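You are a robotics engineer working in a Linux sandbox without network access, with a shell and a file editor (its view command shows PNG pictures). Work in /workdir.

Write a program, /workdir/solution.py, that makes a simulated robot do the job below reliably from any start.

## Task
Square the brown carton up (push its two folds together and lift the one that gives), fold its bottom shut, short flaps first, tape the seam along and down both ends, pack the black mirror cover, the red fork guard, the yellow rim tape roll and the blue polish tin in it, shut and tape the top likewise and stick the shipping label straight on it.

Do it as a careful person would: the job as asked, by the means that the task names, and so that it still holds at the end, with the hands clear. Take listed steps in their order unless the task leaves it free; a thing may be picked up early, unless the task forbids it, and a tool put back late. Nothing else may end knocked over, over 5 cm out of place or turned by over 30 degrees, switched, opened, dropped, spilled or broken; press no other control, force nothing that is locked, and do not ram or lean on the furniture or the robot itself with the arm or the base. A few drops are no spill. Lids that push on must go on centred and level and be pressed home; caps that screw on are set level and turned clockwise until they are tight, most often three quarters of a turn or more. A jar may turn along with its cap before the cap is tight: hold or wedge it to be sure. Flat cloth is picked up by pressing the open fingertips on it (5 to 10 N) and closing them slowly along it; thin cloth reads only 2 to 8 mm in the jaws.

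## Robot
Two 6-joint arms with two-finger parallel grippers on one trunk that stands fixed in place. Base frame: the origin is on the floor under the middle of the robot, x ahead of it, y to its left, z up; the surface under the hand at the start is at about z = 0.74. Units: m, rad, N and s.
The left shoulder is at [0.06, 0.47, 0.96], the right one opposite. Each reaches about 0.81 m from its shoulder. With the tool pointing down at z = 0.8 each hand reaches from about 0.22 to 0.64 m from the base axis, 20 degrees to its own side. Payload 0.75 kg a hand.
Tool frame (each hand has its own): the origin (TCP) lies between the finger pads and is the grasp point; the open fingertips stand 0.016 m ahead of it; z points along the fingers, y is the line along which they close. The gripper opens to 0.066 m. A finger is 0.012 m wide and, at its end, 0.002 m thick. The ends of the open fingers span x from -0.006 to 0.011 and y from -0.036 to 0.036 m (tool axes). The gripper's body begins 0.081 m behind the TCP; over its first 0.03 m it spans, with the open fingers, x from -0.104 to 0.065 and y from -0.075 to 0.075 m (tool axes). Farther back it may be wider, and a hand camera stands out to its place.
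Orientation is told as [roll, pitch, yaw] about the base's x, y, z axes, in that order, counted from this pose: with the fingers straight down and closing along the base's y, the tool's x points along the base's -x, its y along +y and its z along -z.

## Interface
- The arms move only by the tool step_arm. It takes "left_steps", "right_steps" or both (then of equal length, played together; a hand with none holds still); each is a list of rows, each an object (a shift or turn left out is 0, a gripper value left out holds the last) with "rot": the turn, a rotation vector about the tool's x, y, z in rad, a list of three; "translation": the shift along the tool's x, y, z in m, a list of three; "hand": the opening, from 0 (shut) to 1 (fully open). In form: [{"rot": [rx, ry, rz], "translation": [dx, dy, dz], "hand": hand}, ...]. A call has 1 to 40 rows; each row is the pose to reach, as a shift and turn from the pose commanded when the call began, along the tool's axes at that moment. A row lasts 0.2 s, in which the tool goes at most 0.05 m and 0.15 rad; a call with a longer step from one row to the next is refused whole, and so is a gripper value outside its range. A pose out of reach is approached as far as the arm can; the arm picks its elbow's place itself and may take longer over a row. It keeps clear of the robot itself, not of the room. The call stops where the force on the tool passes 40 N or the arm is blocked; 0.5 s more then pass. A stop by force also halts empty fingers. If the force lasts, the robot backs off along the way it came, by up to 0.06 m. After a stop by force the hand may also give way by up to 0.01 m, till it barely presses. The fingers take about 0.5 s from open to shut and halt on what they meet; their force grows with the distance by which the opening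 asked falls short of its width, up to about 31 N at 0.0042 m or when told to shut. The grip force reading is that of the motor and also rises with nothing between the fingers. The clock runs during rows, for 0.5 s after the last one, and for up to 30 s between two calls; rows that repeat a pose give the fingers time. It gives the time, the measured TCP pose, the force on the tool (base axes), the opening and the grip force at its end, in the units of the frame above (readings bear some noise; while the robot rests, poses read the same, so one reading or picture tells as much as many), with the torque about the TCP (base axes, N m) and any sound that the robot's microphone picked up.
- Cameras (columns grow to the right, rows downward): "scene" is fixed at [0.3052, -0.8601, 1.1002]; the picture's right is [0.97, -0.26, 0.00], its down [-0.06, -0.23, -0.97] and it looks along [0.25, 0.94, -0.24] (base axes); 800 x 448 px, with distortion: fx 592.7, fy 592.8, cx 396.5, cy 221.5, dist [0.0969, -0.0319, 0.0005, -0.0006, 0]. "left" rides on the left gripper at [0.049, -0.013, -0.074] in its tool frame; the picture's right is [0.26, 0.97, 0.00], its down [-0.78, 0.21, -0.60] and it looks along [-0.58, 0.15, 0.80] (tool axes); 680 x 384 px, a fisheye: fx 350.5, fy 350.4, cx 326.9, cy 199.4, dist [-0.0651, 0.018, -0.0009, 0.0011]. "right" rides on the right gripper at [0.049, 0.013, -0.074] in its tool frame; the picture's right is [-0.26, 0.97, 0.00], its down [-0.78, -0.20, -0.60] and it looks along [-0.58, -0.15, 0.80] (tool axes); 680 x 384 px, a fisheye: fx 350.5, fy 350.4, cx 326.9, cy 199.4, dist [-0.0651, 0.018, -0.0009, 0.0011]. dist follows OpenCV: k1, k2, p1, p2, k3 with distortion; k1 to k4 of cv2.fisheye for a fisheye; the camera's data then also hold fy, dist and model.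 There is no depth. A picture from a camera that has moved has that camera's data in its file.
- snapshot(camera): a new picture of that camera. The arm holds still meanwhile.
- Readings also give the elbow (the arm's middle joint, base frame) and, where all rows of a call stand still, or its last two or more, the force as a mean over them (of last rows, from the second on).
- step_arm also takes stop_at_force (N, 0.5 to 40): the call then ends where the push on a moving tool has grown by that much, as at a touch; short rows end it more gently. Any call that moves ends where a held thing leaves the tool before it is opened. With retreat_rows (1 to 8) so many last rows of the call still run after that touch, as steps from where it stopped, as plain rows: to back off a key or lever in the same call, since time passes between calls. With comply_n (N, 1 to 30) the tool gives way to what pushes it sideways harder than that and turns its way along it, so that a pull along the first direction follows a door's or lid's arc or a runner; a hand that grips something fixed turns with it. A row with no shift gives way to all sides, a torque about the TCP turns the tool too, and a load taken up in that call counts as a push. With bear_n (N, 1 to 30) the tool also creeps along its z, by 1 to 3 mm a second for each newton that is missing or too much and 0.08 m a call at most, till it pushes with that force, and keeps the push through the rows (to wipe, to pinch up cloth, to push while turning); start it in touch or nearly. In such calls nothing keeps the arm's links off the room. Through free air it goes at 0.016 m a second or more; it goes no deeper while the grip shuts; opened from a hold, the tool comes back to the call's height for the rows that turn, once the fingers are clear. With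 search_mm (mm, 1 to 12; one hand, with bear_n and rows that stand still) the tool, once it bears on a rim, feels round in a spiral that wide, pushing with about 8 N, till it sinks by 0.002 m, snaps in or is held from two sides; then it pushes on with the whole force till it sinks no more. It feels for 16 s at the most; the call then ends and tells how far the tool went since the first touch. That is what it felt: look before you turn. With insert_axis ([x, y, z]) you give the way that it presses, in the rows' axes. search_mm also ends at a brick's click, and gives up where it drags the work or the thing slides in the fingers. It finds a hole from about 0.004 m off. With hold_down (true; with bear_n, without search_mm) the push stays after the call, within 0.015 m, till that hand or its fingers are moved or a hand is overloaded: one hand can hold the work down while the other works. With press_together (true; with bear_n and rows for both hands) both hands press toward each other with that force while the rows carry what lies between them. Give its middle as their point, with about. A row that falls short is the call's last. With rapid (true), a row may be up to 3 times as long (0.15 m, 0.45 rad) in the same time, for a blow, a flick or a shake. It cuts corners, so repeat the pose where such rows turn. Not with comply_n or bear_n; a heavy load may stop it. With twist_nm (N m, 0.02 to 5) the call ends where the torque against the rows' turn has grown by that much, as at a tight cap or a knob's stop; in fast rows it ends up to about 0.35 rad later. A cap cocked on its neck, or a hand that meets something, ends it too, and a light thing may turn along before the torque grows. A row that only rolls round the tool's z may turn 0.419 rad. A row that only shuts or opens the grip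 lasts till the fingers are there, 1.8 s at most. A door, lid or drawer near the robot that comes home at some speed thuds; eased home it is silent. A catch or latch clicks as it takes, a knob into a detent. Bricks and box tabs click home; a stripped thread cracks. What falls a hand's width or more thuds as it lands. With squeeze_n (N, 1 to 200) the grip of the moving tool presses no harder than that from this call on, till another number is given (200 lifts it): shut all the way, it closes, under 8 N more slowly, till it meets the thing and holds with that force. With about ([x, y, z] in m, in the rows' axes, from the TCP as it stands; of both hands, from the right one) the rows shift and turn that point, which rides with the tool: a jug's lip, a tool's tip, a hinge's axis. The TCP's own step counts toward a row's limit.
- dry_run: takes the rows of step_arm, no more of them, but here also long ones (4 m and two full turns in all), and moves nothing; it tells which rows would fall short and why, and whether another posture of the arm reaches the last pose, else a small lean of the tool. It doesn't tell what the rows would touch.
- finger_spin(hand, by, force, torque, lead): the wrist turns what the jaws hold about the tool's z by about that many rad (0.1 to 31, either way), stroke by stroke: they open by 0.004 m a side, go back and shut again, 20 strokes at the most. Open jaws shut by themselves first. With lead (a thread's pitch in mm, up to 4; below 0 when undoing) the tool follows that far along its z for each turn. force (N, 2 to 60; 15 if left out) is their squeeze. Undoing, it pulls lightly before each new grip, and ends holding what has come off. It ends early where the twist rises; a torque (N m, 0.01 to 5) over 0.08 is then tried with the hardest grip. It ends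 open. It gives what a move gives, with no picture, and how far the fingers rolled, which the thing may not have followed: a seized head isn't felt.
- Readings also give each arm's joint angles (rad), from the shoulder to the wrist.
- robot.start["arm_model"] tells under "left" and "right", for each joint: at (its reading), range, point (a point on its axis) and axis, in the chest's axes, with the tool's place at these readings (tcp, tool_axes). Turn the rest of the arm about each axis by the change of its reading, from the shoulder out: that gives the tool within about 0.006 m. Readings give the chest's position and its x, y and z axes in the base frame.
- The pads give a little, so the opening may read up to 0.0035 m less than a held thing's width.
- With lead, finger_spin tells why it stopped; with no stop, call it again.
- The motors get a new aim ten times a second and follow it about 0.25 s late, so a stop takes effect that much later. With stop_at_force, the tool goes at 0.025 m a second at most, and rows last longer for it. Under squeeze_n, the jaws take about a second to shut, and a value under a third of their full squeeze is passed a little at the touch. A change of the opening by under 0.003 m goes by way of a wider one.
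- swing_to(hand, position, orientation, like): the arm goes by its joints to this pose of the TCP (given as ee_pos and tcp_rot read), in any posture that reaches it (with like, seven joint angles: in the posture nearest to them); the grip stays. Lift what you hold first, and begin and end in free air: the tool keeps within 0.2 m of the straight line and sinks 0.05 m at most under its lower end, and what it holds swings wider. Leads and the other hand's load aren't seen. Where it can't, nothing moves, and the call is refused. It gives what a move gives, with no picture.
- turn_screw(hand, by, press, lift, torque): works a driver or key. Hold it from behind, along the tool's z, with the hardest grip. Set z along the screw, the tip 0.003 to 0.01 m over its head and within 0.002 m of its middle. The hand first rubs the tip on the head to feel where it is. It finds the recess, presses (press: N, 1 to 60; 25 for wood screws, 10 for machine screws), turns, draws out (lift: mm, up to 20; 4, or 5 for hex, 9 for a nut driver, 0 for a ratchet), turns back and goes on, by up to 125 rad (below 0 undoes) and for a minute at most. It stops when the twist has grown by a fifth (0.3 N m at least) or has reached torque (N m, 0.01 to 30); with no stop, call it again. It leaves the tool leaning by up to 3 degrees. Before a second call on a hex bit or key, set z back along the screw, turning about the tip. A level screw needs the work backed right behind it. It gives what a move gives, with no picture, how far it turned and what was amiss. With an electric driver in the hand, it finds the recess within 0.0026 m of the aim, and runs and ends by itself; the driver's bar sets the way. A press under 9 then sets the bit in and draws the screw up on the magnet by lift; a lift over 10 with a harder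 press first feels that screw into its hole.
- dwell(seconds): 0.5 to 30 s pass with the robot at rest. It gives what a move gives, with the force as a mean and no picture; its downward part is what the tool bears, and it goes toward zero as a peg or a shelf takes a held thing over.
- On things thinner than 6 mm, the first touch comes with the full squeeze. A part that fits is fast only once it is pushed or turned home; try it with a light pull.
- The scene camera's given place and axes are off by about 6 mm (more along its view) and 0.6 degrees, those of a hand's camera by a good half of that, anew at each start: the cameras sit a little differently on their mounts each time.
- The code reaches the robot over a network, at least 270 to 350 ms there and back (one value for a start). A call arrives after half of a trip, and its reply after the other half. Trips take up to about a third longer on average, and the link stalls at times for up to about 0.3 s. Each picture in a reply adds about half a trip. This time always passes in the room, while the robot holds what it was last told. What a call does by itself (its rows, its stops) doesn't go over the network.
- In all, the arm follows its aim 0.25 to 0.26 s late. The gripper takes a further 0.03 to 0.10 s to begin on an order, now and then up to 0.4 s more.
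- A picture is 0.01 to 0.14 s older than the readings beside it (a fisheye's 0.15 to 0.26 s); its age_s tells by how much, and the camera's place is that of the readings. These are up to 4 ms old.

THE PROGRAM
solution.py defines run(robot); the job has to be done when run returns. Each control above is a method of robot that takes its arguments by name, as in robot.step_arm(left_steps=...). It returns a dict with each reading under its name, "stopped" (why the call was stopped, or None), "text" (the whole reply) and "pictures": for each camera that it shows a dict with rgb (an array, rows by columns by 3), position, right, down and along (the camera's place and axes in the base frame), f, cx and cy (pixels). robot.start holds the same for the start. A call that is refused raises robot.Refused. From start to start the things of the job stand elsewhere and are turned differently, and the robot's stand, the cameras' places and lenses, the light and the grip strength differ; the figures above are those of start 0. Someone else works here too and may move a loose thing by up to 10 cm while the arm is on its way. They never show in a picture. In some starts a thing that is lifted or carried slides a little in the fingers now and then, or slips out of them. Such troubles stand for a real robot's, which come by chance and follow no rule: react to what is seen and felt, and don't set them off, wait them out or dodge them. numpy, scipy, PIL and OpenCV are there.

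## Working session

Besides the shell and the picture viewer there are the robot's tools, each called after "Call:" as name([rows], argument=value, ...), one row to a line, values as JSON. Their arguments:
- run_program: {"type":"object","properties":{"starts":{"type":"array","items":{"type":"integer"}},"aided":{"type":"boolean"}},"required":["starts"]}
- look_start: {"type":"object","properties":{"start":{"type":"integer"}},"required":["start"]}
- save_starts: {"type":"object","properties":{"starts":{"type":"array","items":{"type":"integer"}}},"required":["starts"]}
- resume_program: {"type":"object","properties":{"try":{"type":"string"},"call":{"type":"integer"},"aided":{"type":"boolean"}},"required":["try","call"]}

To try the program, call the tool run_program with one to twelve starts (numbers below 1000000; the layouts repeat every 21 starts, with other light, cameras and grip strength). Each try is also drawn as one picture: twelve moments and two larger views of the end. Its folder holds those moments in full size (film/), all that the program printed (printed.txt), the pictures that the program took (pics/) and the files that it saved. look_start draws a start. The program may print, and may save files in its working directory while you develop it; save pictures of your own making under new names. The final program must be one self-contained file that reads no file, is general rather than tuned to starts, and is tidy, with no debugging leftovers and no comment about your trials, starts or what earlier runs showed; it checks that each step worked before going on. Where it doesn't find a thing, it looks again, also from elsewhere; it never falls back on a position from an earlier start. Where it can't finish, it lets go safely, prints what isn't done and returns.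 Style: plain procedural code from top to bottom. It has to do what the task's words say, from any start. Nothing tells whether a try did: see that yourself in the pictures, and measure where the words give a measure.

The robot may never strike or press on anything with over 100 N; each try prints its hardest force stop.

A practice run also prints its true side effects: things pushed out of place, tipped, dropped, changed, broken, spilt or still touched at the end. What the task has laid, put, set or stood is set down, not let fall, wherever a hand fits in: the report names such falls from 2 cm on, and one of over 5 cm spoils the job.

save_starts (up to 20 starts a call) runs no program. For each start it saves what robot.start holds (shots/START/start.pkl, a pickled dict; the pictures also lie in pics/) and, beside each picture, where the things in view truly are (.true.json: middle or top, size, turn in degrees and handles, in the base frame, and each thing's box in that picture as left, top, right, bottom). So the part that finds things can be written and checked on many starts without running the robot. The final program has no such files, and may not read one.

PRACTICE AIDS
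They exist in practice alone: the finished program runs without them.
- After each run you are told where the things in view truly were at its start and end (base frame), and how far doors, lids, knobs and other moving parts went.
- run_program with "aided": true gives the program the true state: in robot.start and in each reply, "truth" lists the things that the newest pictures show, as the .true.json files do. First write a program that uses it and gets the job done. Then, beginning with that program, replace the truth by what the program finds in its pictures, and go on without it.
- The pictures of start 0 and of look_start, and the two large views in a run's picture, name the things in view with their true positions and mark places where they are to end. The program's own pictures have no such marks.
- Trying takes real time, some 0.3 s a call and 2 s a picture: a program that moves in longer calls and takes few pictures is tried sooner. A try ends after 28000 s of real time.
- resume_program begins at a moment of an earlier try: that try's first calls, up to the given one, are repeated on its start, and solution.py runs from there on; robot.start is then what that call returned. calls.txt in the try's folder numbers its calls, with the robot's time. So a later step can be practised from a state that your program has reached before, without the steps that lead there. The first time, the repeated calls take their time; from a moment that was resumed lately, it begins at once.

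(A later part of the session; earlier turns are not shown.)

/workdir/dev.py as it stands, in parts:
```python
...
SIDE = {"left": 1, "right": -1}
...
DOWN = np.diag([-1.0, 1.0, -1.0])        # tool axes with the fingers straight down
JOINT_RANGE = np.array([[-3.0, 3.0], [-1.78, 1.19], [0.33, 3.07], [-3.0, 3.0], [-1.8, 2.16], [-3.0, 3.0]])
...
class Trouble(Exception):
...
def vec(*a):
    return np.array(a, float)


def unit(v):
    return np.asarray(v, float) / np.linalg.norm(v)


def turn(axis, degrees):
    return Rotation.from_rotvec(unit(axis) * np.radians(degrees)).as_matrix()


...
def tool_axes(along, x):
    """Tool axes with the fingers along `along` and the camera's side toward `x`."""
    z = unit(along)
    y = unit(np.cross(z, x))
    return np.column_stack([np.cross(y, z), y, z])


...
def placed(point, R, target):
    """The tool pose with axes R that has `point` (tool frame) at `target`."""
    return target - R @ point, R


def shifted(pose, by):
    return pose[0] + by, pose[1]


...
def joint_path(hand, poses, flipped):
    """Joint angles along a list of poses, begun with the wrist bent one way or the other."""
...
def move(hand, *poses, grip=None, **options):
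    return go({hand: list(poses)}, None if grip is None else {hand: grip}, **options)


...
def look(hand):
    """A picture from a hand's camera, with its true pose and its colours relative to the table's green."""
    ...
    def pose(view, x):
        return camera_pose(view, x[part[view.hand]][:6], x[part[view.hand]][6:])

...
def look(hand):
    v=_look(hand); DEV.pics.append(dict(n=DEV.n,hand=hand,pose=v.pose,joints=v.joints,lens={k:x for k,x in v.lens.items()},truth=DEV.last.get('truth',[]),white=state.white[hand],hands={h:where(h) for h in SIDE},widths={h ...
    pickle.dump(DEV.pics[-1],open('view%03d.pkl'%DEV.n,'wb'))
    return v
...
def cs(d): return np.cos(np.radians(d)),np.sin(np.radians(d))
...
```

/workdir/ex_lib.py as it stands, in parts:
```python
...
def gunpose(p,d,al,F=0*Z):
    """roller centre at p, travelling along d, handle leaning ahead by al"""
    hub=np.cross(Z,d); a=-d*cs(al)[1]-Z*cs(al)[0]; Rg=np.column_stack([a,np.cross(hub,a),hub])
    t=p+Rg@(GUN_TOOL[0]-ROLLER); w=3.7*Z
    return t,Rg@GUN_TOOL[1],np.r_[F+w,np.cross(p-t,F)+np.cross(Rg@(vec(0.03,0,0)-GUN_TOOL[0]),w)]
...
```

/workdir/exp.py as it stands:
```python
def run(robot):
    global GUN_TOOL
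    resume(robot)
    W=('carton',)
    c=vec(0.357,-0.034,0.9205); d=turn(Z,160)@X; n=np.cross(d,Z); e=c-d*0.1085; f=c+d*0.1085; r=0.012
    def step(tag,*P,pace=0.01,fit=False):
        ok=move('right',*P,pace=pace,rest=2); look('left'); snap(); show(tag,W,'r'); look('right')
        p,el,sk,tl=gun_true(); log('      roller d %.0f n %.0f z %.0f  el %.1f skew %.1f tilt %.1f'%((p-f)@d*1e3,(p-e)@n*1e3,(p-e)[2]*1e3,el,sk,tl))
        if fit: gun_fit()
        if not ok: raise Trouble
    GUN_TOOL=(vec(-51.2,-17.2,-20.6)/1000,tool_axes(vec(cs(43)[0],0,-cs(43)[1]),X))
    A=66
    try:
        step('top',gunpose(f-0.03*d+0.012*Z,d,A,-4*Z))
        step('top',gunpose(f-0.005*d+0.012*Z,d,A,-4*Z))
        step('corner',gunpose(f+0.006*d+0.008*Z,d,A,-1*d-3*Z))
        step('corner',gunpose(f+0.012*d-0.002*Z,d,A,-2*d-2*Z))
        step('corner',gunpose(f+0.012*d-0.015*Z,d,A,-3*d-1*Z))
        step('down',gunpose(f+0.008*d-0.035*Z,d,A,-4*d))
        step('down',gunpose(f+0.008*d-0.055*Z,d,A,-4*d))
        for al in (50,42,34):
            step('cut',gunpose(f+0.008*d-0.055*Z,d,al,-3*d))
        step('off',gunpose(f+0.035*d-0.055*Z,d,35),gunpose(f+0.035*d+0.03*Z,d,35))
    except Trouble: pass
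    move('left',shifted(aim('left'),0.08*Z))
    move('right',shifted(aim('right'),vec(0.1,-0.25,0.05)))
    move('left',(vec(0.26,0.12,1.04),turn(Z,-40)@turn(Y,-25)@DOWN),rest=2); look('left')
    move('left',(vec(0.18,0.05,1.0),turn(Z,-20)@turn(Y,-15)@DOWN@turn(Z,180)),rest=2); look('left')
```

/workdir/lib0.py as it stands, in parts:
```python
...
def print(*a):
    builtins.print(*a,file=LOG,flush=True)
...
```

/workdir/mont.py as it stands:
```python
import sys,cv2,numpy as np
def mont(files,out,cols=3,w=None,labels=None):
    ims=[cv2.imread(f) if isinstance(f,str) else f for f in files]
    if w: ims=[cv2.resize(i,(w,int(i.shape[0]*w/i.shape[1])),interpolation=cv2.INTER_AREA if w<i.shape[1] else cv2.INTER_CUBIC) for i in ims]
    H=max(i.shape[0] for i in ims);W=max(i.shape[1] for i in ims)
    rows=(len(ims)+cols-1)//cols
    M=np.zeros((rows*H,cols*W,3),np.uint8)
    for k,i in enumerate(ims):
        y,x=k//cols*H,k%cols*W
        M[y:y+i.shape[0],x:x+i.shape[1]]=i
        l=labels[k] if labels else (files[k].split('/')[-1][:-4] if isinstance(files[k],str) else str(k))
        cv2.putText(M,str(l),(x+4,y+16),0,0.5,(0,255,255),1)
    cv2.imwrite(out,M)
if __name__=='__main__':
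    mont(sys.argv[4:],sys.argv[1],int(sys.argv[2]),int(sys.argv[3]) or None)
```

View /workdir/tmp/m1.png

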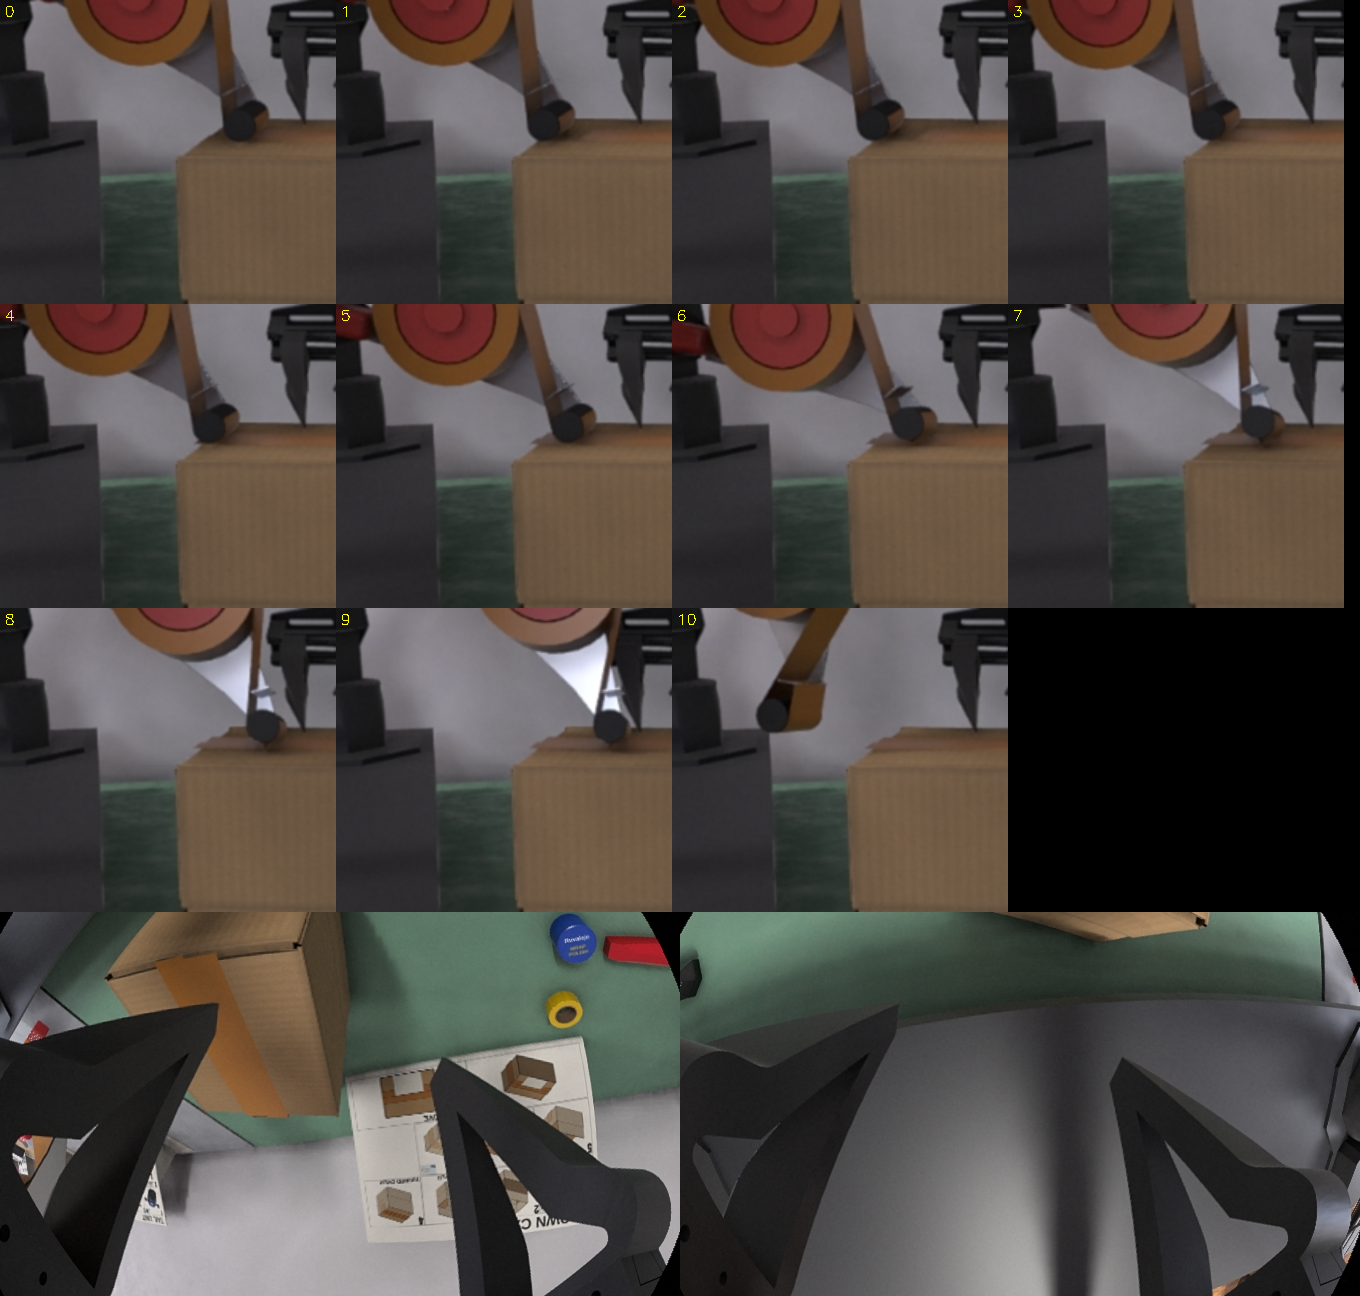

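```bash
cd /workdir && python3 - <<'E'
s=open('exp.py').read()
a=s.index("        step('top',gunpose(f-0.03*d"); b=s.index("        step('down',gunpose(f+0.008*d-0.035")
s=s[:a]+'''        step('top',gunpose(f-0.03*d+0.012*Z,d,A,-4*Z),gunpose(f-0.005*d+0.012*Z,d,A,-4*Z))
        step('corner',gunpose(f+0.018*d+0.010*Z,d,A,-2*Z))
        step('corner',gunpose(f+0.02*d-0.005*Z,d,A))
        step('corner',gunpose(f+0.01*d-0.007*Z,d,A,-3*d))
'''+s[b:]
s=s.replace("    move('left',(vec(0.18,0.05,1.0),turn(Z,-20)@turn(Y,-15)@DOWN@turn(Z,180)),rest=2); look('left')\n","    move('left',(vec(0.21,0.05,0.99),turn(Z,-20)@turn(Y,-10)@DOWN),rest=2); look('left')\n")
open('exp.py','w').write(s)
E
./mk 036 184
cat > mm.py <<'E'
# usage: mm.py x0 x1 y0 y1 scale cols nscene [hand n] : scene crops + last hand pictures of last run
import sys,glob,cv2,numpy as np
from mont import *
a=sys.argv; d=sorted(glob.glob('runs/*'),key=lambda s:int(s.split('/')[1].split('_')[0]))[-1]
x0,x1,y0,y1=map(int,a[1:5]); s=float(a[5])
g=sorted(glob.glob(d+'/pics/*scene.png'),key=lambda x:int(x.split('/')[-1].split('_')[0]))[-int(a[7]):]
mont([cv2.resize(np.clip(cv2.imread(x)[y0:y1,x0:x1]*1.25,0,255).astype(np.uint8),None,fx=s,fy=s,interpolation=cv2.INTER_AREA if s<1 else cv2.INTER_CUBIC) for x in g],'tmp/m1.png',int(a[6]),None,[x.split('/')[-1][:4] for x in g])
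if len(a)>8:
    f=sorted(glob.glob(d+'/pics/*%s.png'%a[8]),key=lambda x:int(x.split('/')[-1].split('_')[0]))[-int(a[9]):]
    A=cv2.imread('tmp/m1.png'); b=np.hstack([cv2.imread(x) for x in f]); k=min(1,A.shape[1]/b.shape[1]); b=cv2.resize(b,None,fx=k,fy=k,interpolation=cv2.INTER_AREA); w=max(A.shape[1],b.shape[1])
    cv2.imwrite('tmp/m1.png',np.vstack([np.pad(x,((0,0),(0,w-x.shape[1]),(0,0))) for x in (A,b)]))
E
```

```text
(no output)
```

Call:
resume_program(try="036_start3", call=184, aided=true)

```text
start 3: the program ran to its end; ended at 444 s after 46 calls; force stops 0; side effects: ct gun is still touched; picture: runs/039_start3/film.png
truly, at the start (base frame, m): brown carton middle [0.38, 0.145, 0.742], turned -90.0 degrees; black mirror cover middle [0.309, 0.455, 0.755], turned -99.0 degrees; brown carton inside top [0.335, 0.145, 0.818], turned -90.0 degrees; red fork guard middle [0.476, 0.427, 0.753], turned 81.0 degrees; yellow rim tape roll middle [0.571, 0.298, 0.75], turned 113.0 degrees; blue polish tin middle [0.444, 0.308, 0.754], turned 96.0 degrees; shipping label middle [0.535, -0.185, 0.815], turned -90.0 degrees; brown carton back bottom flap middle [0.291, -0.005, 0.751], turned to 0.0 degrees (shut 90.0, open 0.0); brown carton right bottom flap middle [0.295, -0.035, 0.744], turned to -0.0 degrees (shut 90.0, open 0.0); brown carton back wall middle [0.38, -0.005, 0.751], turned to 178.0 degrees (shut 90.0, open 0.0); brown carton right wall middle [0.38, -0.035, 0.744], turned to 2.0 degrees (shut 90.0, open 0.0); brown carton front bottom flap middle [0.291, 0.145, 0.742], turned to 0.0 degrees (shut 90.0, open 0.0); brown carton left bottom flap middle [0.295, 0.175, 0.748], turned to 0.0 degrees (shut 90.0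, open 0.0); brown carton back top flap middle [0.469, -0.005, 0.751], turned to 0.0 degrees (shut 90.0, open 0.0); brown carton right top flap middle [0.465, -0.035, 0.744], turned to -0.0 degrees (shut 90.0, open 0.0); brown carton left wall middle [0.38, 0.175, 0.748], turned to 2.0 degrees (shut 90.0, open 0.0)
truly, at the end (base frame, m): brown carton middle [0.385, 0.039, 0.866], turned 160.0 degrees; black mirror cover middle [0.309, 0.455, 0.755], turned -99.0 degrees; brown carton inside top [0.359, -0.033, 0.911], turned 160.0 degrees; red fork guard middle [0.476, 0.427, 0.753], turned 81.0 degrees; yellow rim tape roll middle [0.571, 0.298, 0.75], turned 113.0 degrees; blue polish tin middle [0.444, 0.308, 0.754], turned 96.0 degrees; shipping label middle [0.535, -0.185, 0.815], turned -90.0 degrees; red tape gun middle [0.283, -0.22, 1.134], turned -21.0 degrees; brown carton right bottom flap middle [0.293, -0.01, 0.913], turned to 90.0 degrees (shut 90.0, open 0.0); brown carton right wall middle [0.257, 0.004, 0.866], turned to 88.9 degrees (shut 90.0, open 0.0); brown carton front bottom flap middle [0.372, 0.003, 0.917], turned to 90.3 degrees (shut 90.0, open 0.0); brown carton back bottom flap middle [0.343, -0.068, 0.917], turned to 90.0 degrees (shut 90.0, open 0.0); brown carton right top flap middle [0.257, 0.004, 0.782], turned to 0.0 degrees (shut 90.0, open 0.0); brown carton back wall middle [0.33, -0.104, 0.866], turned to 91.1 degrees (shut 90.0, open 0.0); brown carton left bottom flap middle [0.423, -0.055, 0.913], turned to 90.0 degrees (shut 90.0, open 0.0); brown carton front top flap middle [0.385, 0.038, 0.778], turned to 1.3 degrees (shut 90.0, open 0.0)
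truly, parts that move: brown carton back bottom flap turns from 90 (shut) to 0 (open) degrees: 0 at the start, 0 to 90.3 on the way, 90 at the end; brown carton right bottom flap turns from 90 (shut) to 0 (open) degrees: -0 at the start, -0 to 90 on the way, 90 at the end; brown carton back wall turns from 90 (shut) to 0 (open) degrees: 178 at the start, 91.1 to 178 on the way, 91.1 at the end; brown carton right wall turns from 90 (shut) to 0 (open) degrees: 2 at the start, 2 to 88.9 on the way, 88.9 at the end; brown carton front bottom flap turns from 90 (shut) to 0 (open) degrees: 0 at the start, 0 to 90.3 on the way, 90.3 at the end; brown carton left bottom flap turns from 90 (shut) to 0 (open) degrees: 0 at the start, 0 to 90 on the way, 90 at the end; brown carton back top flap turns from 90 (shut) to 0 (open) degrees: 0 at the start, -0.7 to 0 on the way, -0.7 at the end; brown carton right top flap turns from 90 (shut) to 0 (open) degrees: -0 at the start, -0 to -0 on the way, 0 at the end
```

```bash
cd /workdir && ./lg 200; python3 mm.py 170 380 130 320 1.3 5 10 left 2
```

```text
/workdir/runs/039_start3
   !! #185 ['heard: rip']
#187 top R e[ 2  0 -3] F[ 1 -9 -2] w22 | carton [0.385, 0.04, 0.866] y160 t90
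      roller d -11 n 2 z 11  el 44.2 skew 1.7 tilt -0.1
#191 corner R e[-1  0 -4] F[ 2 -8 -5] w22 | carton [0.385, 0.04, 0.866] y160 t90
      roller d 16 n 3 z 4  el 43.6 skew -0.2 tilt 0.6
#195 corner R e[1 0 1] F[ 0  0 -2] w22 | carton [0.385, 0.04, 0.866] y160 t90
      roller d 14 n 3 z -2  el 43.7 skew -0.0 tilt 1.2
   !! #197 ['heard: rip']
#199 corner R e[-6  1 -5] F[-8  9 -6] w22 | carton [0.385, 0.04, 0.866] y160 t90
      roller d 11 n -2 z -11  el 45.2 skew -2.0 tilt 3.0
   !! #201 ['heard: rip']
#203 down R e[-5  1  3] F[-6  2 -1] w22 | carton [0.385, 0.039, 0.866] y160 t90
      roller d 13 n -3 z -36  el 45.8 skew -3.4 tilt 2.6
   !! #205 ['heard: rip']
#207 down R e[-5  1  3] F[-7  3 -1] w22 | carton [0.385, 0.039, 0.866] y160 t90
      roller d 12 n -5 z -57  el 46.2 skew -4.1 tilt 2.9
#211 cut R e[-2  2 -3] F[-5  8 -5] w22 | carton [0.385, 0.039, 0.866] y160 t90
      roller d 13 n -6 z -63  el 46.4 skew -5.2 tilt 3.9
   !! #213 ['heard: snap']
#215 cut R e[-2  2 -3] F[-4  8 -4] w22 | carton [0.385, 0.039, 0.866] y160 t90
      roller d 11 n -6 z -62  el 45.8 skew -4.6 tilt 3.9
#219 cut R e[-4  3  2] F[-5  9 -3] w22 | carton [0.385, 0.039, 0.866] y160 t90
      roller d 15 n -1 z -56  el 45.4 skew -4.7 tilt 2.9
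#223 off R e[-1  2 -5] F[ 0  0 -7] w22 | carton [0.385, 0.039, 0.866] y160 t90
      roller d 34 n 6 z 20  el 43.0 skew -1.4 tilt 0.8
```

View /workdir/tmp/m1.png

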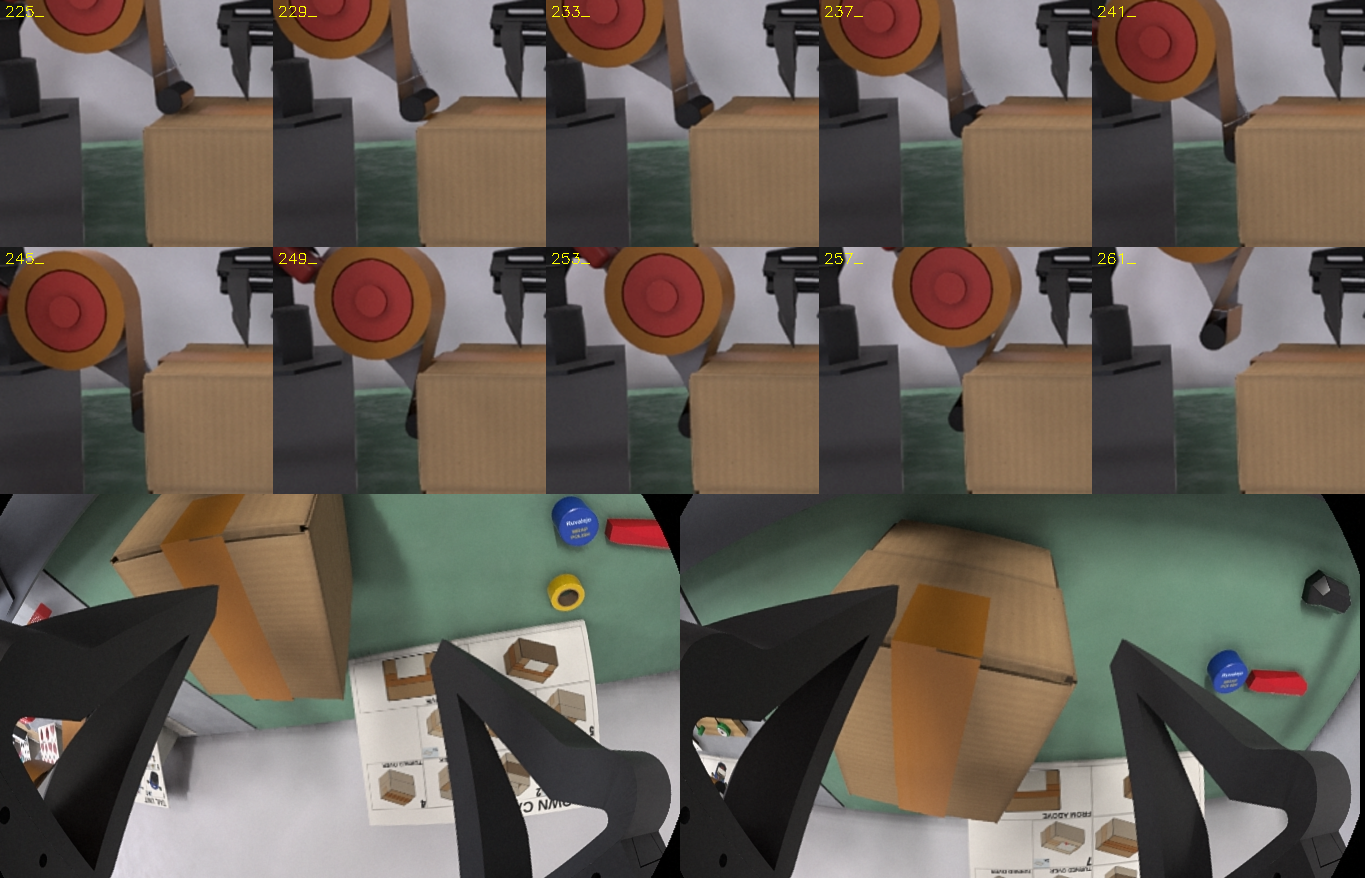

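```bash
cd /workdir && cp exp.py exp_tape2.py
cat > t10.py <<'E'
from dev import *
exec(open('ex_lib.py').read())
def path(c,hd,zt,a1):
    d=turn(Z,hd)@X; c=vec(c[0],c[1],zt)
    return [gunpose(c-d*0.14+0.02*Z,d,12),gunpose(c-d*0.14-0.06*Z,d,3),gunpose(c-d*0.11-0.06*Z,d,3,4*d),gunpose(c-d*0.11+0.012*Z,d,15),gunpose(c+0.012*Z,d,35),gunpose(c+d*0.125+0.01*Z,d,a1),gunpose(c+d*0.12-0.06*Z,d,a1),gunpose(c+d*0.12-0.06*Z,d,34),gunpose(c+d*0.15+0.03*Z,d,34)]
el=42
GUN_TOOL=(vec(-0.051,-0.018,-0.020),tool_axes(vec(cs(el)[0],0,-cs(el)[1]),X))
H=list(range(125,171,5)); print(H)
def rooms(p):
    r=np.minimum(p-JOINT_RANGE[:,0],JOINT_RANGE[:,1]-p).min(0); return r.min(),r.argmin()+1
for a1 in (58,66):
  for zt in (0.92,0.848):
    print(a1,zt)
    for c in ((0.36,-0.03),(0.39,-0.03),(0.36,0.0),(0.39,0.0),(0.39,0.03),(0.42,0.0)):
        out=[]
        for hd in H:
            P=path(c,hd,zt,a1); best=max((np.array(joint_path('right',P,f)) for f in (0,1)),key=lambda p:min(map(joint_room,p)))
            out.append('%5.2f/%d'%rooms(best))
        print(c,' '.join(out))
print(np.array(joint_path('right',path((0.39,0),140,0.92,66),0))[::2].round(2))
E
python3 t10.py
```

```text
[125, 130, 135, 140, 145, 150, 155, 160, 165, 170]
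58 0.92
(0.36, -0.03) -0.13/3 -0.13/3 -0.13/3 -0.13/3 -0.13/3  0.41/2  0.54/2  0.62/3  0.52/3  0.39/3
(0.39, -0.03) -0.13/3 -0.13/3 -0.13/3 -0.13/3 -0.01/3  0.43/2  0.53/3  0.42/3  0.27/3 -0.01/3
(0.36, 0.0) -0.13/3 -0.13/3 -0.13/3 -0.13/3 -0.13/3 -0.10/3  0.42/2  0.45/3  0.32/3  0.11/3
(0.39, 0.0) -0.13/3 -0.13/3 -0.13/3 -0.13/3 -0.13/3  0.05/3  0.34/3  0.17/3 -0.13/3 -0.13/3
(0.39, 0.03) -0.13/3 -0.13/3 -0.13/3 -0.13/3 -0.13/3 -0.13/3 -0.08/3 -0.13/3 -0.13/3 -0.13/3
(0.42, 0.0) -0.13/3 -0.13/3 -0.13/3 -0.13/3 -0.13/3  0.02/3 -0.13/3 -0.13/3 -0.13/3 -0.13/3
58 0.848
(0.36, -0.03) -0.13/2 -0.13/3 -0.13/3 -0.13/3  0.17/2  0.32/2  0.43/2  0.53/2  0.61/2  0.54/2
(0.39, -0.03) -0.13/2 -0.13/3 -0.13/3 -0.13/3  0.19/2  0.33/2  0.45/2  0.55/2  0.51/2  0.42/2
(0.36, 0.0) -0.14/2 -0.14/2 -0.13/3 -0.13/3 -0.13/3  0.18/2  0.33/2  0.45/2  0.54/2  0.46/2
(0.39, 0.0) -0.14/2 -0.13/2 -0.13/3 -0.13/3 -0.13/3  0.20/2  0.35/2  0.46/2  0.42/2  0.28/3
(0.39, 0.03) -0.14/2 -0.14/2 -0.13/2 -0.13/3 -0.13/3 -0.13/3  0.22/2  0.37/2  0.26/3 -0.13/3
(0.42, 0.0) -0.14/2 -0.13/2 -0.13/3 -0.13/3 -0.13/3  0.22/2  0.36/2  0.37/2  0.13/3 -0.13/3
66 0.92
(0.36, -0.03) -0.13/3 -0.13/3 -0.13/3 -0.13/3 -0.13/3  0.29/2  0.43/2  0.55/2  0.52/3  0.39/3
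(0.39, -0.03) -0.13/3 -0.13/3 -0.13/3 -0.13/3 -0.13/3  0.31/2  0.45/2  0.42/3  0.27/3 -0.01/3
(0.36, 0.0) -0.13/3 -0.13/3 -0.13/3 -0.13/3 -0.13/3 -0.13/3  0.31/2  0.45/2  0.32/3  0.11/3
(0.39, 0.0) -0.13/3 -0.13/3 -0.13/3 -0.13/3 -0.13/3 -0.13/3  0.34/2  0.17/3 -0.13/3 -0.13/3
(0.39, 0.03) -0.13/3 -0.13/3 -0.13/3 -0.13/3 -0.13/3 -0.13/3 -0.08/3 -0.13/3 -0.13/3 -0.13/3
(0.42, 0.0) -0.13/3 -0.13/3 -0.13/3 -0.13/3 -0.13/3  0.02/3 -0.13/3 -0.13/3 -0.13/3 -0.13/3
66 0.848
(0.36, -0.03) -0.19/2 -0.19/2 -0.19/2 -0.19/2 -0.02/2  0.18/2  0.31/2  0.41/2  0.51/2  0.54/2
(0.39, -0.03) -0.19/2 -0.19/2 -0.19/2 -0.19/2  0.02/2  0.20/2  0.33/2  0.43/2  0.51/2  0.42/2
(0.36, 0.0) -0.19/2 -0.19/2 -0.19/2 -0.19/2 -0.19/2  0.01/2  0.20/2  0.33/2  0.43/2  0.46/2
(0.39, 0.0) -0.19/2 -0.19/2 -0.19/2 -0.19/2 -0.19/2  0.05/2  0.22/2  0.35/2  0.42/2  0.28/3
(0.39, 0.03) -0.19/2 -0.19/2 -0.19/2 -0.19/2 -0.19/2 -0.19/2  0.08/2  0.25/2  0.26/3 -0.13/3
(0.42, 0.0) -0.19/2 -0.19/2 -0.19/2 -0.19/2 -0.19/2  0.07/2  0.24/2  0.36/2  0.13/3 -0.13/3
[[ 0.76  0.39  0.97 -0.09  1.04 -0.17]
 [ 0.69  0.38  1.15  0.06  0.87 -0.25]
 [ 0.71  0.37  1.25  0.1   0.79 -0.22]
 [ 0.82  0.36  1.12 -0.13  0.92 -0.09]
 [ 0.97  0.37  1.05 -0.37  1.01  0.05]
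 [ 1.15  0.43  1.01 -0.61  1.1   0.21]
 [ 1.32  0.57  0.84 -0.79  1.25  0.27]
 [ 1.44  0.77  0.6  -0.94  1.4   0.25]
 [ 1.55  1.05  0.2  -1.08  1.57  0.11]
 [ 1.64  1.13  0.2  -1.21  1.63  0.11]
 [ 1.67  1.22  0.2  -1.27  1.64  0.15]
 [ 1.64  1.23  0.2  -1.18  1.59  0.22]
 [ 1.58  1.13  0.2  -1.01  1.54  0.26]
 [ 1.5   0.92  0.43 -0.83  1.42  0.37]
 [ 1.54  0.92  0.2  -0.84  1.61  0.22]]
```

```bash
cd /workdir && cat > col.py <<'E'
# dev: clearance checker
from dev import *
def boxpts(x,y,z,step=0.012):
    g=[np.linspace(a,b,max(2,int((b-a)/step)+2)) for a,b in (x,y,z)]
    P=np.stack(np.meshgrid(*g,indexing='ij'),-1).reshape(-1,3)
    on=np.zeros(len(P),bool)
    for k,(a,b) in enumerate((x,y,z)): on|=(P[:,k]==a)|(P[:,k]==b)
    return P[on]
def parts(hand,w):
    s=SIDE[hand]; F=[]
    for z in np.arange(0.004,-0.082,-0.008):
        t=0.016-z
        for sg in (1,-1):
            for x in np.linspace(-0.001-t*0.354,0.0094+t*0.158,4):
                for y in (w,w+min(0.002+t*0.554,0.042)): F.append((x,sg*y,z))
    return dict(finger=np.array(F),rail=boxpts((-0.035,0.035),(-0.075,0.075),(-0.111,-0.081)),cam=boxpts((0.035,0.065),(-0.013*s-0.012,-0.013*s+0.012),(-0.1,-0.066)),
                bracket=boxpts((-0.113,-0.06),(-0.025,0.025),(-0.14,-0.094)),wrist=boxpts((-0.035,0.035),(-0.035,0.035),(-0.23,-0.111)))
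def sd(P,b):
    c,R,h=b; q=np.abs((P-c)@R)-h
    return (np.linalg.norm(np.maximum(q,0),axis=1)+np.minimum(q.max(1),0)).min()
def carton(c,R,flaps,name=''):
    """c wall centre, R columns (long, across, flap side up); flaps: dict (axis,sign,updown)->beta"""
    B={}
    for ax,(L,Wd) in enumerate(((0.105,0.075),(0.075,0.105))):
        for sg in (1,-1):
            o=R[:,ax]*sg; t=R[:,1-ax]
            B['wall%d%+d'%(ax,sg)]=(c+o*(L+0.00175),np.column_stack([o,t,R[:,2]]),vec(0.00175,Wd,0.0505))
            b=flaps.get((ax,sg))
            if b is not None:
                f=-o*cs(b)[1]+R[:,2]*cs(b)[0]; H=c+o*(L+0.00175)+R[:,2]*(0.047,0.0505)[ax]
                B['flap%d%+d'%(ax,sg)]=(H+f*0.0375,np.column_stack([np.cross(t,f),t,f]),vec(0.00175,Wd-0.002,0.0375))
    return B
ROOM={'table':(vec(0.5,0,0.64),np.eye(3),vec(0.6,1,0.1)),'stand':(vec(-0.13,0,0.633),np.eye(3),vec(0.3,1,0.2))}
def clear(poses,B,ws={},skip=()):
    """poses: hand->pose. least clearance in mm and who"""
    out=[]; W={}
    for h,P in poses.items():
        W[h]={k:P[0]+v@P[1].T for k,v in parts(h,ws.get(h,0)).items()}
        out+=[(sd(v,b),h[0]+'.'+k+'/'+n) for k,v in W[h].items() for n,b in {**B,**ROOM}.items() if (k,n) not in skip]
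    if len(W)==2:
        from scipy.spatial import cKDTree
        for k,v in W['left'].items():
            T=cKDTree(v); out+=[(T.query(u)[0].min()-0.004,'L'+k+'/R'+j) for j,u in W['right'].items()]
    return sorted(out)
def fmt(o,n=2): return ' '.join('%s %.0f'%(b,a*1e3) for a,b in o[:n])
def rooms(hand,P):
    best=max((np.array(joint_path(hand,P,f)) for f in (0,1)),key=lambda p:min(map(joint_room,p)))
    r=np.minimum(best-JOINT_RANGE[:,0],JOINT_RANGE[:,1]-best).min(0)
    return '%5.2f/q%d s%.2f'%(r.min(),r.argmin()+1,np.abs(best[:,4]).min())
E
cat > t13.py <<'E'
from col import *
def hugp(s,c,ax,phi,e,cam,F=5):
    """cam=+1: camera toward the carton's initial up side"""
    u=turn(Z,ax)@X; up=turn(u,phi)@Z
    R=tool_axes(-s*u*cs(e)[0]-up*cs(e)[1],cam*(up*cs(e)[0]-s*u*cs(e)[1]))
    return placed(vec(0.0042-0.0052*cam*np.clip(e/10,-1,1),0,0.016),R,c+s*u*0.0785)
for h,s in SIDE.items():
  for cam in (1,-1):
    for dr in (1,-1):
      for e0 in (30,45):
        c0=vec(0.375,-0.02,0.866); M=vec(0.375,0.02,0.94); c1=vec(0.375,-0.02,0.80)
        P=[hugp(s,c0,67,0,e0,cam),hugp(s,M,85,0,e0,cam)]+[hugp(s,M,85,dr*p,e0+(-45-e0)*p/180,cam) for p in range(15,181,15)]+[hugp(s,c1,67,dr*180,-45,cam)]
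        print(h,'cam',cam,'dir',dr,'e0',e0,rooms(h,P))
E
python3 t13.py
```

```text
left cam 1 dir 1 e0 30  0.42/q5 s0.64
left cam 1 dir 1 e0 45  0.38/q5 s0.68
left cam 1 dir -1 e0 30  0.43/q2 s0.90
left cam 1 dir -1 e0 45  0.43/q2 s0.69
left cam -1 dir 1 e0 30  0.42/q2 s0.66
left cam -1 dir 1 e0 45  0.42/q2 s0.69
left cam -1 dir -1 e0 30  0.33/q5 s0.89
left cam -1 dir -1 e0 45  0.38/q5 s0.68
right cam 1 dir 1 e0 30  0.24/q6 s0.31
right cam 1 dir 1 e0 45  0.55/q5 s0.25
right cam 1 dir -1 e0 30  0.51/q6 s0.31
right cam 1 dir -1 e0 45  0.51/q6 s0.25
right cam -1 dir 1 e0 30  0.27/q6 s0.32
right cam -1 dir 1 e0 45  0.51/q4 s0.25
right cam -1 dir -1 e0 30  0.44/q6 s0.32
right cam -1 dir -1 e0 45  0.44/q6 s0.25
```

```bash
cd /workdir && cat lay.py | head -30; python3 - <<'E'
import json,glob
for k in range(20):
    T={}
    for f in glob.glob('shots/%d/pics/*.true.json'%k):
        J=json.load(open(f)); 
        for t in (J if isinstance(J,list) else J['things']): T[t['name']]=t
    s='%2d '%k
    for n in ('black mirror cover','red fork guard','yellow rim tape roll','blue polish tin','shipping label','red tape gun'):
        t=T.get(n); s+=' | '+('%.2f %5.2f %4d'%(*t['centre'][:2],t['yaw']) if t else '       -       ')
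    print(s)
print(T['black mirror cover'],T['red fork guard'],T['shipping label'])
E
```

```text
import json,glob,sys,pickle,numpy as np,cv2
# plan view of all layouts
W=[]
for s in range(20):
    T={}
    for f in glob.glob('shots/%d/pics/*.true.json'%s):
        d=json.load(open(f))
        for t in (d if isinstance(d,list) else d.get('things',d)): T[t['name']]=t
    im=np.full((330,460,3),255,np.uint8)
    def P(x,y): return (int((0.62-y)*400),int((0.85-x)*400))
    for x in np.arange(0.1,0.85,0.1): cv2.line(im,P(x,.62),P(x,-.53),(225,225,225))
    for y in np.arange(-.5,0.65,0.1): cv2.line(im,P(0.85,y),P(0,y),(225,225,225) if abs(y)>.01 else (150,150,150))
    def rect(c,sz,yaw,col):
        a=np.radians(yaw);u=np.array([np.cos(a),np.sin(a)]);v=np.array([-u[1],u[0]])
        cv2.polylines(im,[np.array([P(*(np.array(c[:2])+i*u*sz[0]/2+j*v*sz[1]/2)) for i,j in((1,1),(1,-1),(-1,-1),(-1,1))])],True,col,2)
    for n,t in T.items():
        if n=='brown carton':
            a=np.radians(t['yaw']); rect(np.array(t['centre'][:2])+0.075*np.array([np.cos(a),np.sin(a)]),(.358,.25),t['yaw'],(40,90,150))
        elif 'size' in t and 'carton' not in n:
            col={'black':(0,0,0),'red':(0,0,255),'yello':(0,200,220),'blue':(255,0,0),'shipp':(150,150,150)}
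            rect(t['centre'],t['size'],t['yaw'],[v for k,v in col.items() if n.startswith(k)][0] if any(n.startswith(k) for k in col) else (200,0,200))
    cv2.putText(im,str(s),(5,25),0,0.8,(0,0,0),2)
    W.append(im)
cv2.imwrite('tmp/m2.png',np.vstack([np.hstack(W[i*4:i*4+4]) for i in range(5)]))
 0  | 0.63  0.31   -8 | 0.43  0.40   23 | 0.58  0.47 -164 | 0.70  0.41  161 | 0.72 -0.28  -78 |        -       
 1  | 0.33  0.34   83 | 0.46  0.38  172 | 0.69  0.37  -98 | 0.59  0.30  123 | 0.67 -0.23 -113 |        -       
 2  | 0.28  0.26  -98 | 0.44  0.28  139 | 0.63  0.23  159 | 0.57  0.49  -73 | 0.68 -0.22 -107 |        -       
 3  | 0.31  0.46  -99 | 0.48  0.43   81 | 0.57  0.30  113 | 0.44  0.31   96 | 0.54 -0.18  -90 |        -       
 4  | 0.51  0.27    5 | 0.35  0.41  -27 | 0.63  0.07  138 | 0.60  0.20  -99 | 0.58 -0.23  -90 |        -       
 5  | 0.29  0.30  -59 | 0.50  0.38  151 | 0.52  0.06  -84 | 0.46  0.49   11 | 0.56 -0.27 -100 |        -       
 6  | 0.38  0.37  114 | 0.52  0.42  157 | 0.65  0.41   48 | 0.57  0.31   28 | 0.67 -0.23  -87 |        -       
 7  | 0.37  0.26  -28 | 0.60  0.46 -139 | 0.29  0.43  161 | 0.52  0.29 -144 | 0.62 -0.24 -116 |        -       
 8  | 0.34  0.34  -13 | 0.38  0.48  -70 | 0.59  0.29  -38 | 0.48  0.35   43 | 0.67 -0.22 -116 |        -       
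 9  | 0.30  0.24  155 | 0.41  0.43  -61 | 0.47  0.29   30 | 0.56  0.28  104 | 0.62 -0.23  -85 | 0.38 -0.31   25
10  | 0.60  0.30   92 | 0.39  0.35  111 | 0.51  0.23   40 | 0.56  0.44 -116 | 0.56 -0.27  -87 | 0.36 -0.29    7
11  | 0.55  0.35    3 | 0.32  0.45   25 | 0.62  0.43 -134 | 0.53  0.20 -145 | 0.59 -0.15  -86 | 0.38 -0.25    6
12  | 0.30  0.25 -178 | 0.47  0.39   66 | 0.31  0.42   31 | 0.32  0.32 -177 | 0.66 -0.25  -58 |        -       
13  | 0.52  0.54  175 | 0.32  0.33  -37 | 0.52  0.42  155 | 0.31  0.49 -142 | 0.59 -0.21  -70 |        -       
14  | 0.42  0.33   56 | 0.43  0.48   35 | 0.59  0.15  -64 | 0.56  0.50  130 | 0.66 -0.24 -125 |        -       
15  | 0.27  0.30  -19 | 0.35  0.46   74 | 0.45  0.34 -158 | 0.54  0.15  147 | 0.55 -0.21  -97 |        -       
16  | 0.30  0.36  -97 | 0.46  0.45  -76 | 0.56  0.06 -164 | 0.56  0.34  -55 | 0.60 -0.28  -96 | 0.41 -0.29   18
17  | 0.26  0.34  123 | 0.59  0.49  174 | 0.38  0.34  -26 | 0.57  0.29 -117 | 0.54 -0.19  -92 |        -       
18  | 0.44  0.31  -25 | 0.45  0.48   87 | 0.65  0.16 -158 | 0.61  0.38   42 | 0.68 -0.23 -101 | 0.42 -0.30    1
19  | 0.32  0.34   67 | 0.59  0.30  -69 | 0.54  0.50  106 | 0.45  0.40 -129 | 0.67 -0.18 -108 | 0.43 -0.22   10
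{'name': 'black mirror cover', 'centre': [0.316, 0.342, 0.755], 'size': [0.102, 0.049, 0.03], 'yaw': 67.0, 'tilt': 0, 'foot_top_z': [0.74, 0.77], 'box': [245, -78, 341, -10]} {'name': 'red fork guard', 'centre': [0.595, 0.296, 0.753], 'size': [0.13, 0.042, 0.025], 'yaw': -69.0, 'tilt': 0, 'foot_top_z': [0.74, 0.765], 'box': [190, 144, 266, 179]} {'name': 'shipping label', 'centre': [0.672, -0.184, 0.815], 'size': [0.076, 0.114, 0.0], 'yaw': -108.0, 'tilt': 0, 'foot_top_z': [0.814, 0.816]}
```

```bash
cd /workdir && cat > t13.py <<'E'
from col import *
c=vec(0.375,-0.02,0.7945); d=turn(Z,157)@X; n=np.cross(d,Z); R0=np.column_stack([d,-n,Z])
def packR(lean,roll): return turn(n,-roll)@tool_axes(-n*cs(lean)[1]-Z*cs(lean)[0],n)
for sp,ss in ((0,0),(15,0),(28,0),(28,25)):
  B=carton(c,R0,{(0,1):-ss,(0,-1):-ss,(1,1):-sp,(1,-1):-sp})
  print('splay',sp,ss)
  for name,u,v,w,roll in (('end',0.052,0,0.028,-20),('end',0.052,0,0.028,-28),('far',-0.052,0,0.028,24),('discR',0,-0.032,0.033,0),('discL',0,0.032,0.033,0)):
    out=[]
    for lean in (0,10,20,30):
        R=packR(lean,-roll); P=(vec(*(c+u*d+v*n)[:2],0.783),R)
        o=min((clear({'left':shifted(P,h*Z)},B,{'left':w}) for h in (0,0.03,0.06,0.09)),key=lambda o:o[0][0])
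        out.append('%-26s %s'%(fmt(o,1),rooms('left',[P,shifted(P,0.19*Z)])[:5]))
    print('  %5s'%name,roll,' | '.join(out))
E
python3 t13.py
```

```text
splay 0 0
    end -20 l.rail/flap0+1 -2           0.46 | l.cam/flap0+1 -2            0.52 | l.rail/flap0+1 -2           0.54 | l.wrist/flap0+1 -2          0.54
    end -28 l.cam/flap0+1 -2            0.49 | l.finger/wall0+1 -2         0.54 | l.rail/flap0+1 -2           0.56 | l.finger/wall0+1 -2         0.45
    far 24 l.wrist/flap0-1 -2         -0.18 | l.rail/flap0-1 -2          -0.18 | l.bracket/flap0-1 -2       -0.19 | l.rail/wall0-1 -2          -0.21
  discR 0 l.rail/flap1+1 8           -0.13 | l.bracket/flap1+1 0        -0.13 | l.bracket/flap1+1 -1        0.20 | l.wrist/flap1-1 -1          0.25
  discL 0 l.cam/flap1-1 -2            0.03 | l.wrist/flap1-1 -1          0.29 | l.finger/wall1-1 -2         0.33 | l.rail/flap1-1 -1           0.34
splay 15 0
    end -20 l.rail/flap0+1 -2           0.46 | l.cam/flap1-1 -2            0.52 | l.rail/flap0+1 -2           0.54 | l.wrist/flap1-1 -2          0.54
    end -28 l.cam/flap0+1 -2            0.49 | l.finger/wall0+1 -2         0.54 | l.rail/flap0+1 -2           0.56 | l.rail/flap1-1 -2           0.45
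    far 24 l.bracket/flap1+1 -2       -0.18 | l.rail/flap0-1 -2          -0.18 | l.bracket/flap0-1 -2       -0.19 | l.rail/wall0-1 -2          -0.21
  discR 0 l.bracket/flap1+1 -1       -0.13 | l.bracket/flap1+1 0        -0.13 | l.bracket/flap1+1 1         0.20 | l.cam/wall1-1 1             0.25
  discL 0 l.cam/flap1-1 -2            0.03 | l.cam/flap1-1 -2            0.29 | l.cam/flap1-1 -2            0.33 | l.finger/flap1-1 -2         0.34
splay 28 0
    end -20 l.rail/flap0+1 -2           0.46 | l.cam/flap0+1 -2            0.52 | l.rail/flap0+1 -2           0.54 | l.wrist/flap0+1 -2          0.54
    end -28 l.bracket/flap1+1 -2        0.49 | l.finger/wall0+1 -2         0.54 | l.rail/flap0+1 -2           0.56 | l.rail/flap1-1 -2           0.45
    far 24 l.wrist/flap0-1 -2         -0.18 | l.rail/flap0-1 -2          -0.18 | l.bracket/flap0-1 -2       -0.19 | l.wrist/flap1-1 -2         -0.21
  discR 0 l.bracket/flap1+1 -0       -0.13 | l.bracket/flap1+1 1        -0.13 | l.bracket/flap1+1 3         0.20 | l.cam/wall1-1 1             0.25
  discL 0 l.cam/flap1-1 -2            0.03 | l.cam/flap1-1 -1            0.29 | l.rail/flap1-1 -2           0.33 | l.rail/flap1-1 -1           0.34
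splay 28 25
    end -20 l.finger/flap0+1 -2         0.46 | l.wrist/flap0+1 -2          0.52 | l.finger/flap0+1 -2         0.54 | l.wrist/flap0+1 -2          0.54
    end -28 l.bracket/flap1+1 -2        0.49 | l.finger/wall0+1 -2         0.54 | l.finger/wall0+1 -1         0.56 | l.rail/flap1-1 -2           0.45
    far 24 l.rail/flap0-1 -2          -0.18 | l.rail/flap0-1 -2          -0.18 | l.cam/flap1-1 -2           -0.19 | l.wrist/flap1-1 -2         -0.21
  discR 0 l.bracket/flap1+1 -0       -0.13 | l.bracket/flap1+1 1        -0.13 | l.bracket/flap1+1 3         0.20 | l.cam/wall1-1 1             0.25
  discL 0 l.cam/flap1-1 -2            0.03 | l.cam/flap1-1 -1            0.29 | l.rail/flap1-1 -2           0.33 | l.rail/flap1-1 -1           0.34
```

```bash
cd /workdir && cat > t13.py <<'E'
from col import *
import itertools
c=vec(0.375,-0.02,0.7945); d=turn(Z,157)@X; n=np.cross(d,Z); R0=np.column_stack([d,-n,Z])
def packR(lean,roll,yaw=0): return turn(n,roll)@turn(Z,yaw)@tool_axes(-n*cs(lean)[1]-Z*cs(lean)[0],n)
print(packR(0,20)[:,2]@d)
for sp,ss in ((0,0),(28,0),(28,25)):
  B=carton(c,R0,{(0,1):-ss,(0,-1):-ss,(1,1):-sp,(1,-1):-sp})
  print('splay',sp,ss)
  for name,u,v,w in (('near',0.052,0,0.028),('far',-0.052,0,0.028),('discR',0,-0.032,0.033),('discL',0,0.032,0.033),('mid',0,0,0.033)):
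    res=[]
    for lean,roll,yaw in itertools.product((-10,0,10,20,30),(-30,-20,-10,0,10,20,30),(0,) if u else (0,-30,30)):
        R=packR(lean,roll,yaw); P=(vec(*(c+u*d+v*n)[:2],0.785),R)
        o=clear({'left':P},B,{'left':w})
        if o[0][0]>0.002: o=min((clear({'left':shifted(P,h*unit(Z-R[:,2]))},B,{'left':w}) for h in (0,0.03,0.06,0.09)),key=lambda o:o[0][0])
        res.append((o[0][0],lean,roll,yaw,fmt(o,2),rooms('left',[P,shifted(P,0.19*Z)])))
    for r in sorted(res)[::-1][:2]: print('  ',name,r[1:])
E
python3 t13.py
```

```text
0.3420201433256687
splay 0 0
   near (0, 30, 0, 'l.bracket/flap1+1 3 l.bracket/wall1+1 9', '-0.19/q2 s2.01')
   near (0, 20, 0, 'l.bracket/flap1+1 3 l.finger/flap0+1 7', '-0.13/q3 s1.70')
   far (0, -30, 0, 'l.bracket/flap1+1 3 l.cam/flap1-1 10', ' 0.26/q2 s0.73')
   far (0, -20, 0, 'l.bracket/flap1+1 3 l.finger/flap0-1 7', ' 0.02/q3 s0.97')
   discR (0, 0, 0, 'l.rail/flap1+1 8 l.wrist/flap1+1 8', '-0.13/q3 s1.49')
   discR (0, -10, 0, 'l.wrist/flap1+1 8 l.rail/flap1+1 8', '-0.13/q3 s1.15')
   discL (30, -10, 0, 'l.rail/flap1-1 -1 l.wrist/flap1-1 -1', ' 0.42/q2 s0.68')
   discL (30, 10, 0, 'l.wrist/flap1-1 -1 l.rail/flap1-1 -1', ' 0.24/q2 s1.15')
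   mid (0, 0, 0, 'l.bracket/flap1+1 3 l.cam/flap1-1 10', '-0.13/q3 s1.34')
   mid (0, 10, 0, 'l.bracket/flap1+1 3 l.cam/flap1-1 10', '-0.15/q2 s1.75')
splay 28 0
   near (20, 0, 0, 'l.finger/wall0+1 -1 l.cam/flap1-1 -1', ' 0.43/q2 s0.85')
   near (0, 0, 0, 'l.finger/wall0+1 -1 l.bracket/flap1+1 -0', ' 0.32/q2 s1.14')
   far (20, -20, 0, 'l.cam/wall1-1 -0 l.cam/flap1-1 1', ' 0.30/q2 s0.63')
   far (-10, 0, 0, 'l.finger/wall0-1 -1 l.bracket/flap1+1 -0', '-0.15/q2 s1.70')
   discR (20, 0, 0, 'l.bracket/flap1+1 4 l.cam/wall1-1 16', ' 0.18/q3 s1.05')
   discR (20, 0, 30, 'l.bracket/flap1+1 2 l.finger/wall1+1 2', ' 0.31/q2 s0.81')
   discL (30, 0, 0, 'l.finger/wall1-1 -0 l.rail/flap1-1 1', ' 0.34/q2 s0.91')
   discL (0, 0, 0, 'l.cam/flap1-1 -1 l.cam/wall1-1 6', '-0.00/q3 s1.24')
   mid (10, 0, 30, 'l.rail/flap1-1 2 l.bracket/flap1+1 7', ' 0.28/q2 s1.03')
   mid (-10, 0, 0, 'l.bracket/flap1+1 -0 l.bracket/wall1+1 22', '-0.13/q3 s1.62')
splay 28 25
   near (20, -10, 0, 'l.rail/flap0+1 -1 l.cam/wall1-1 -0', ' 0.50/q2 s0.61')
   near (0, 0, 0, 'l.finger/wall0+1 -1 l.rail/flap0+1 -1', ' 0.32/q2 s1.14')
   far (20, -20, 0, 'l.cam/wall1-1 -0 l.cam/flap1-1 1', ' 0.30/q2 s0.63')
   far (0, 0, 0, 'l.finger/wall0-1 -1 l.rail/flap0-1 -1', '-0.15/q2 s1.61')
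   discR (20, 0, 0, 'l.bracket/flap1+1 4 l.cam/wall1-1 16', ' 0.18/q3 s1.05')
   discR (30, 0, 30, 'l.rail/wall0+1 3 l.rail/flap0+1 4', ' 0.37/q2 s0.57')
   discL (30, 0, 0, 'l.finger/wall1-1 -0 l.rail/flap1-1 1', ' 0.34/q2 s0.91')
   discL (0, 0, 0, 'l.cam/flap1-1 -1 l.cam/wall1-1 6', '-0.00/q3 s1.24')
   mid (10, -10, 30, 'l.rail/wall0+1 4 l.rail/flap0+1 5', ' 0.37/q2 s0.77')
   mid (10, 0, 30, 'l.rail/flap1-1 2 l.bracket/flap1+1 7', ' 0.28/q2 s1.03')
```

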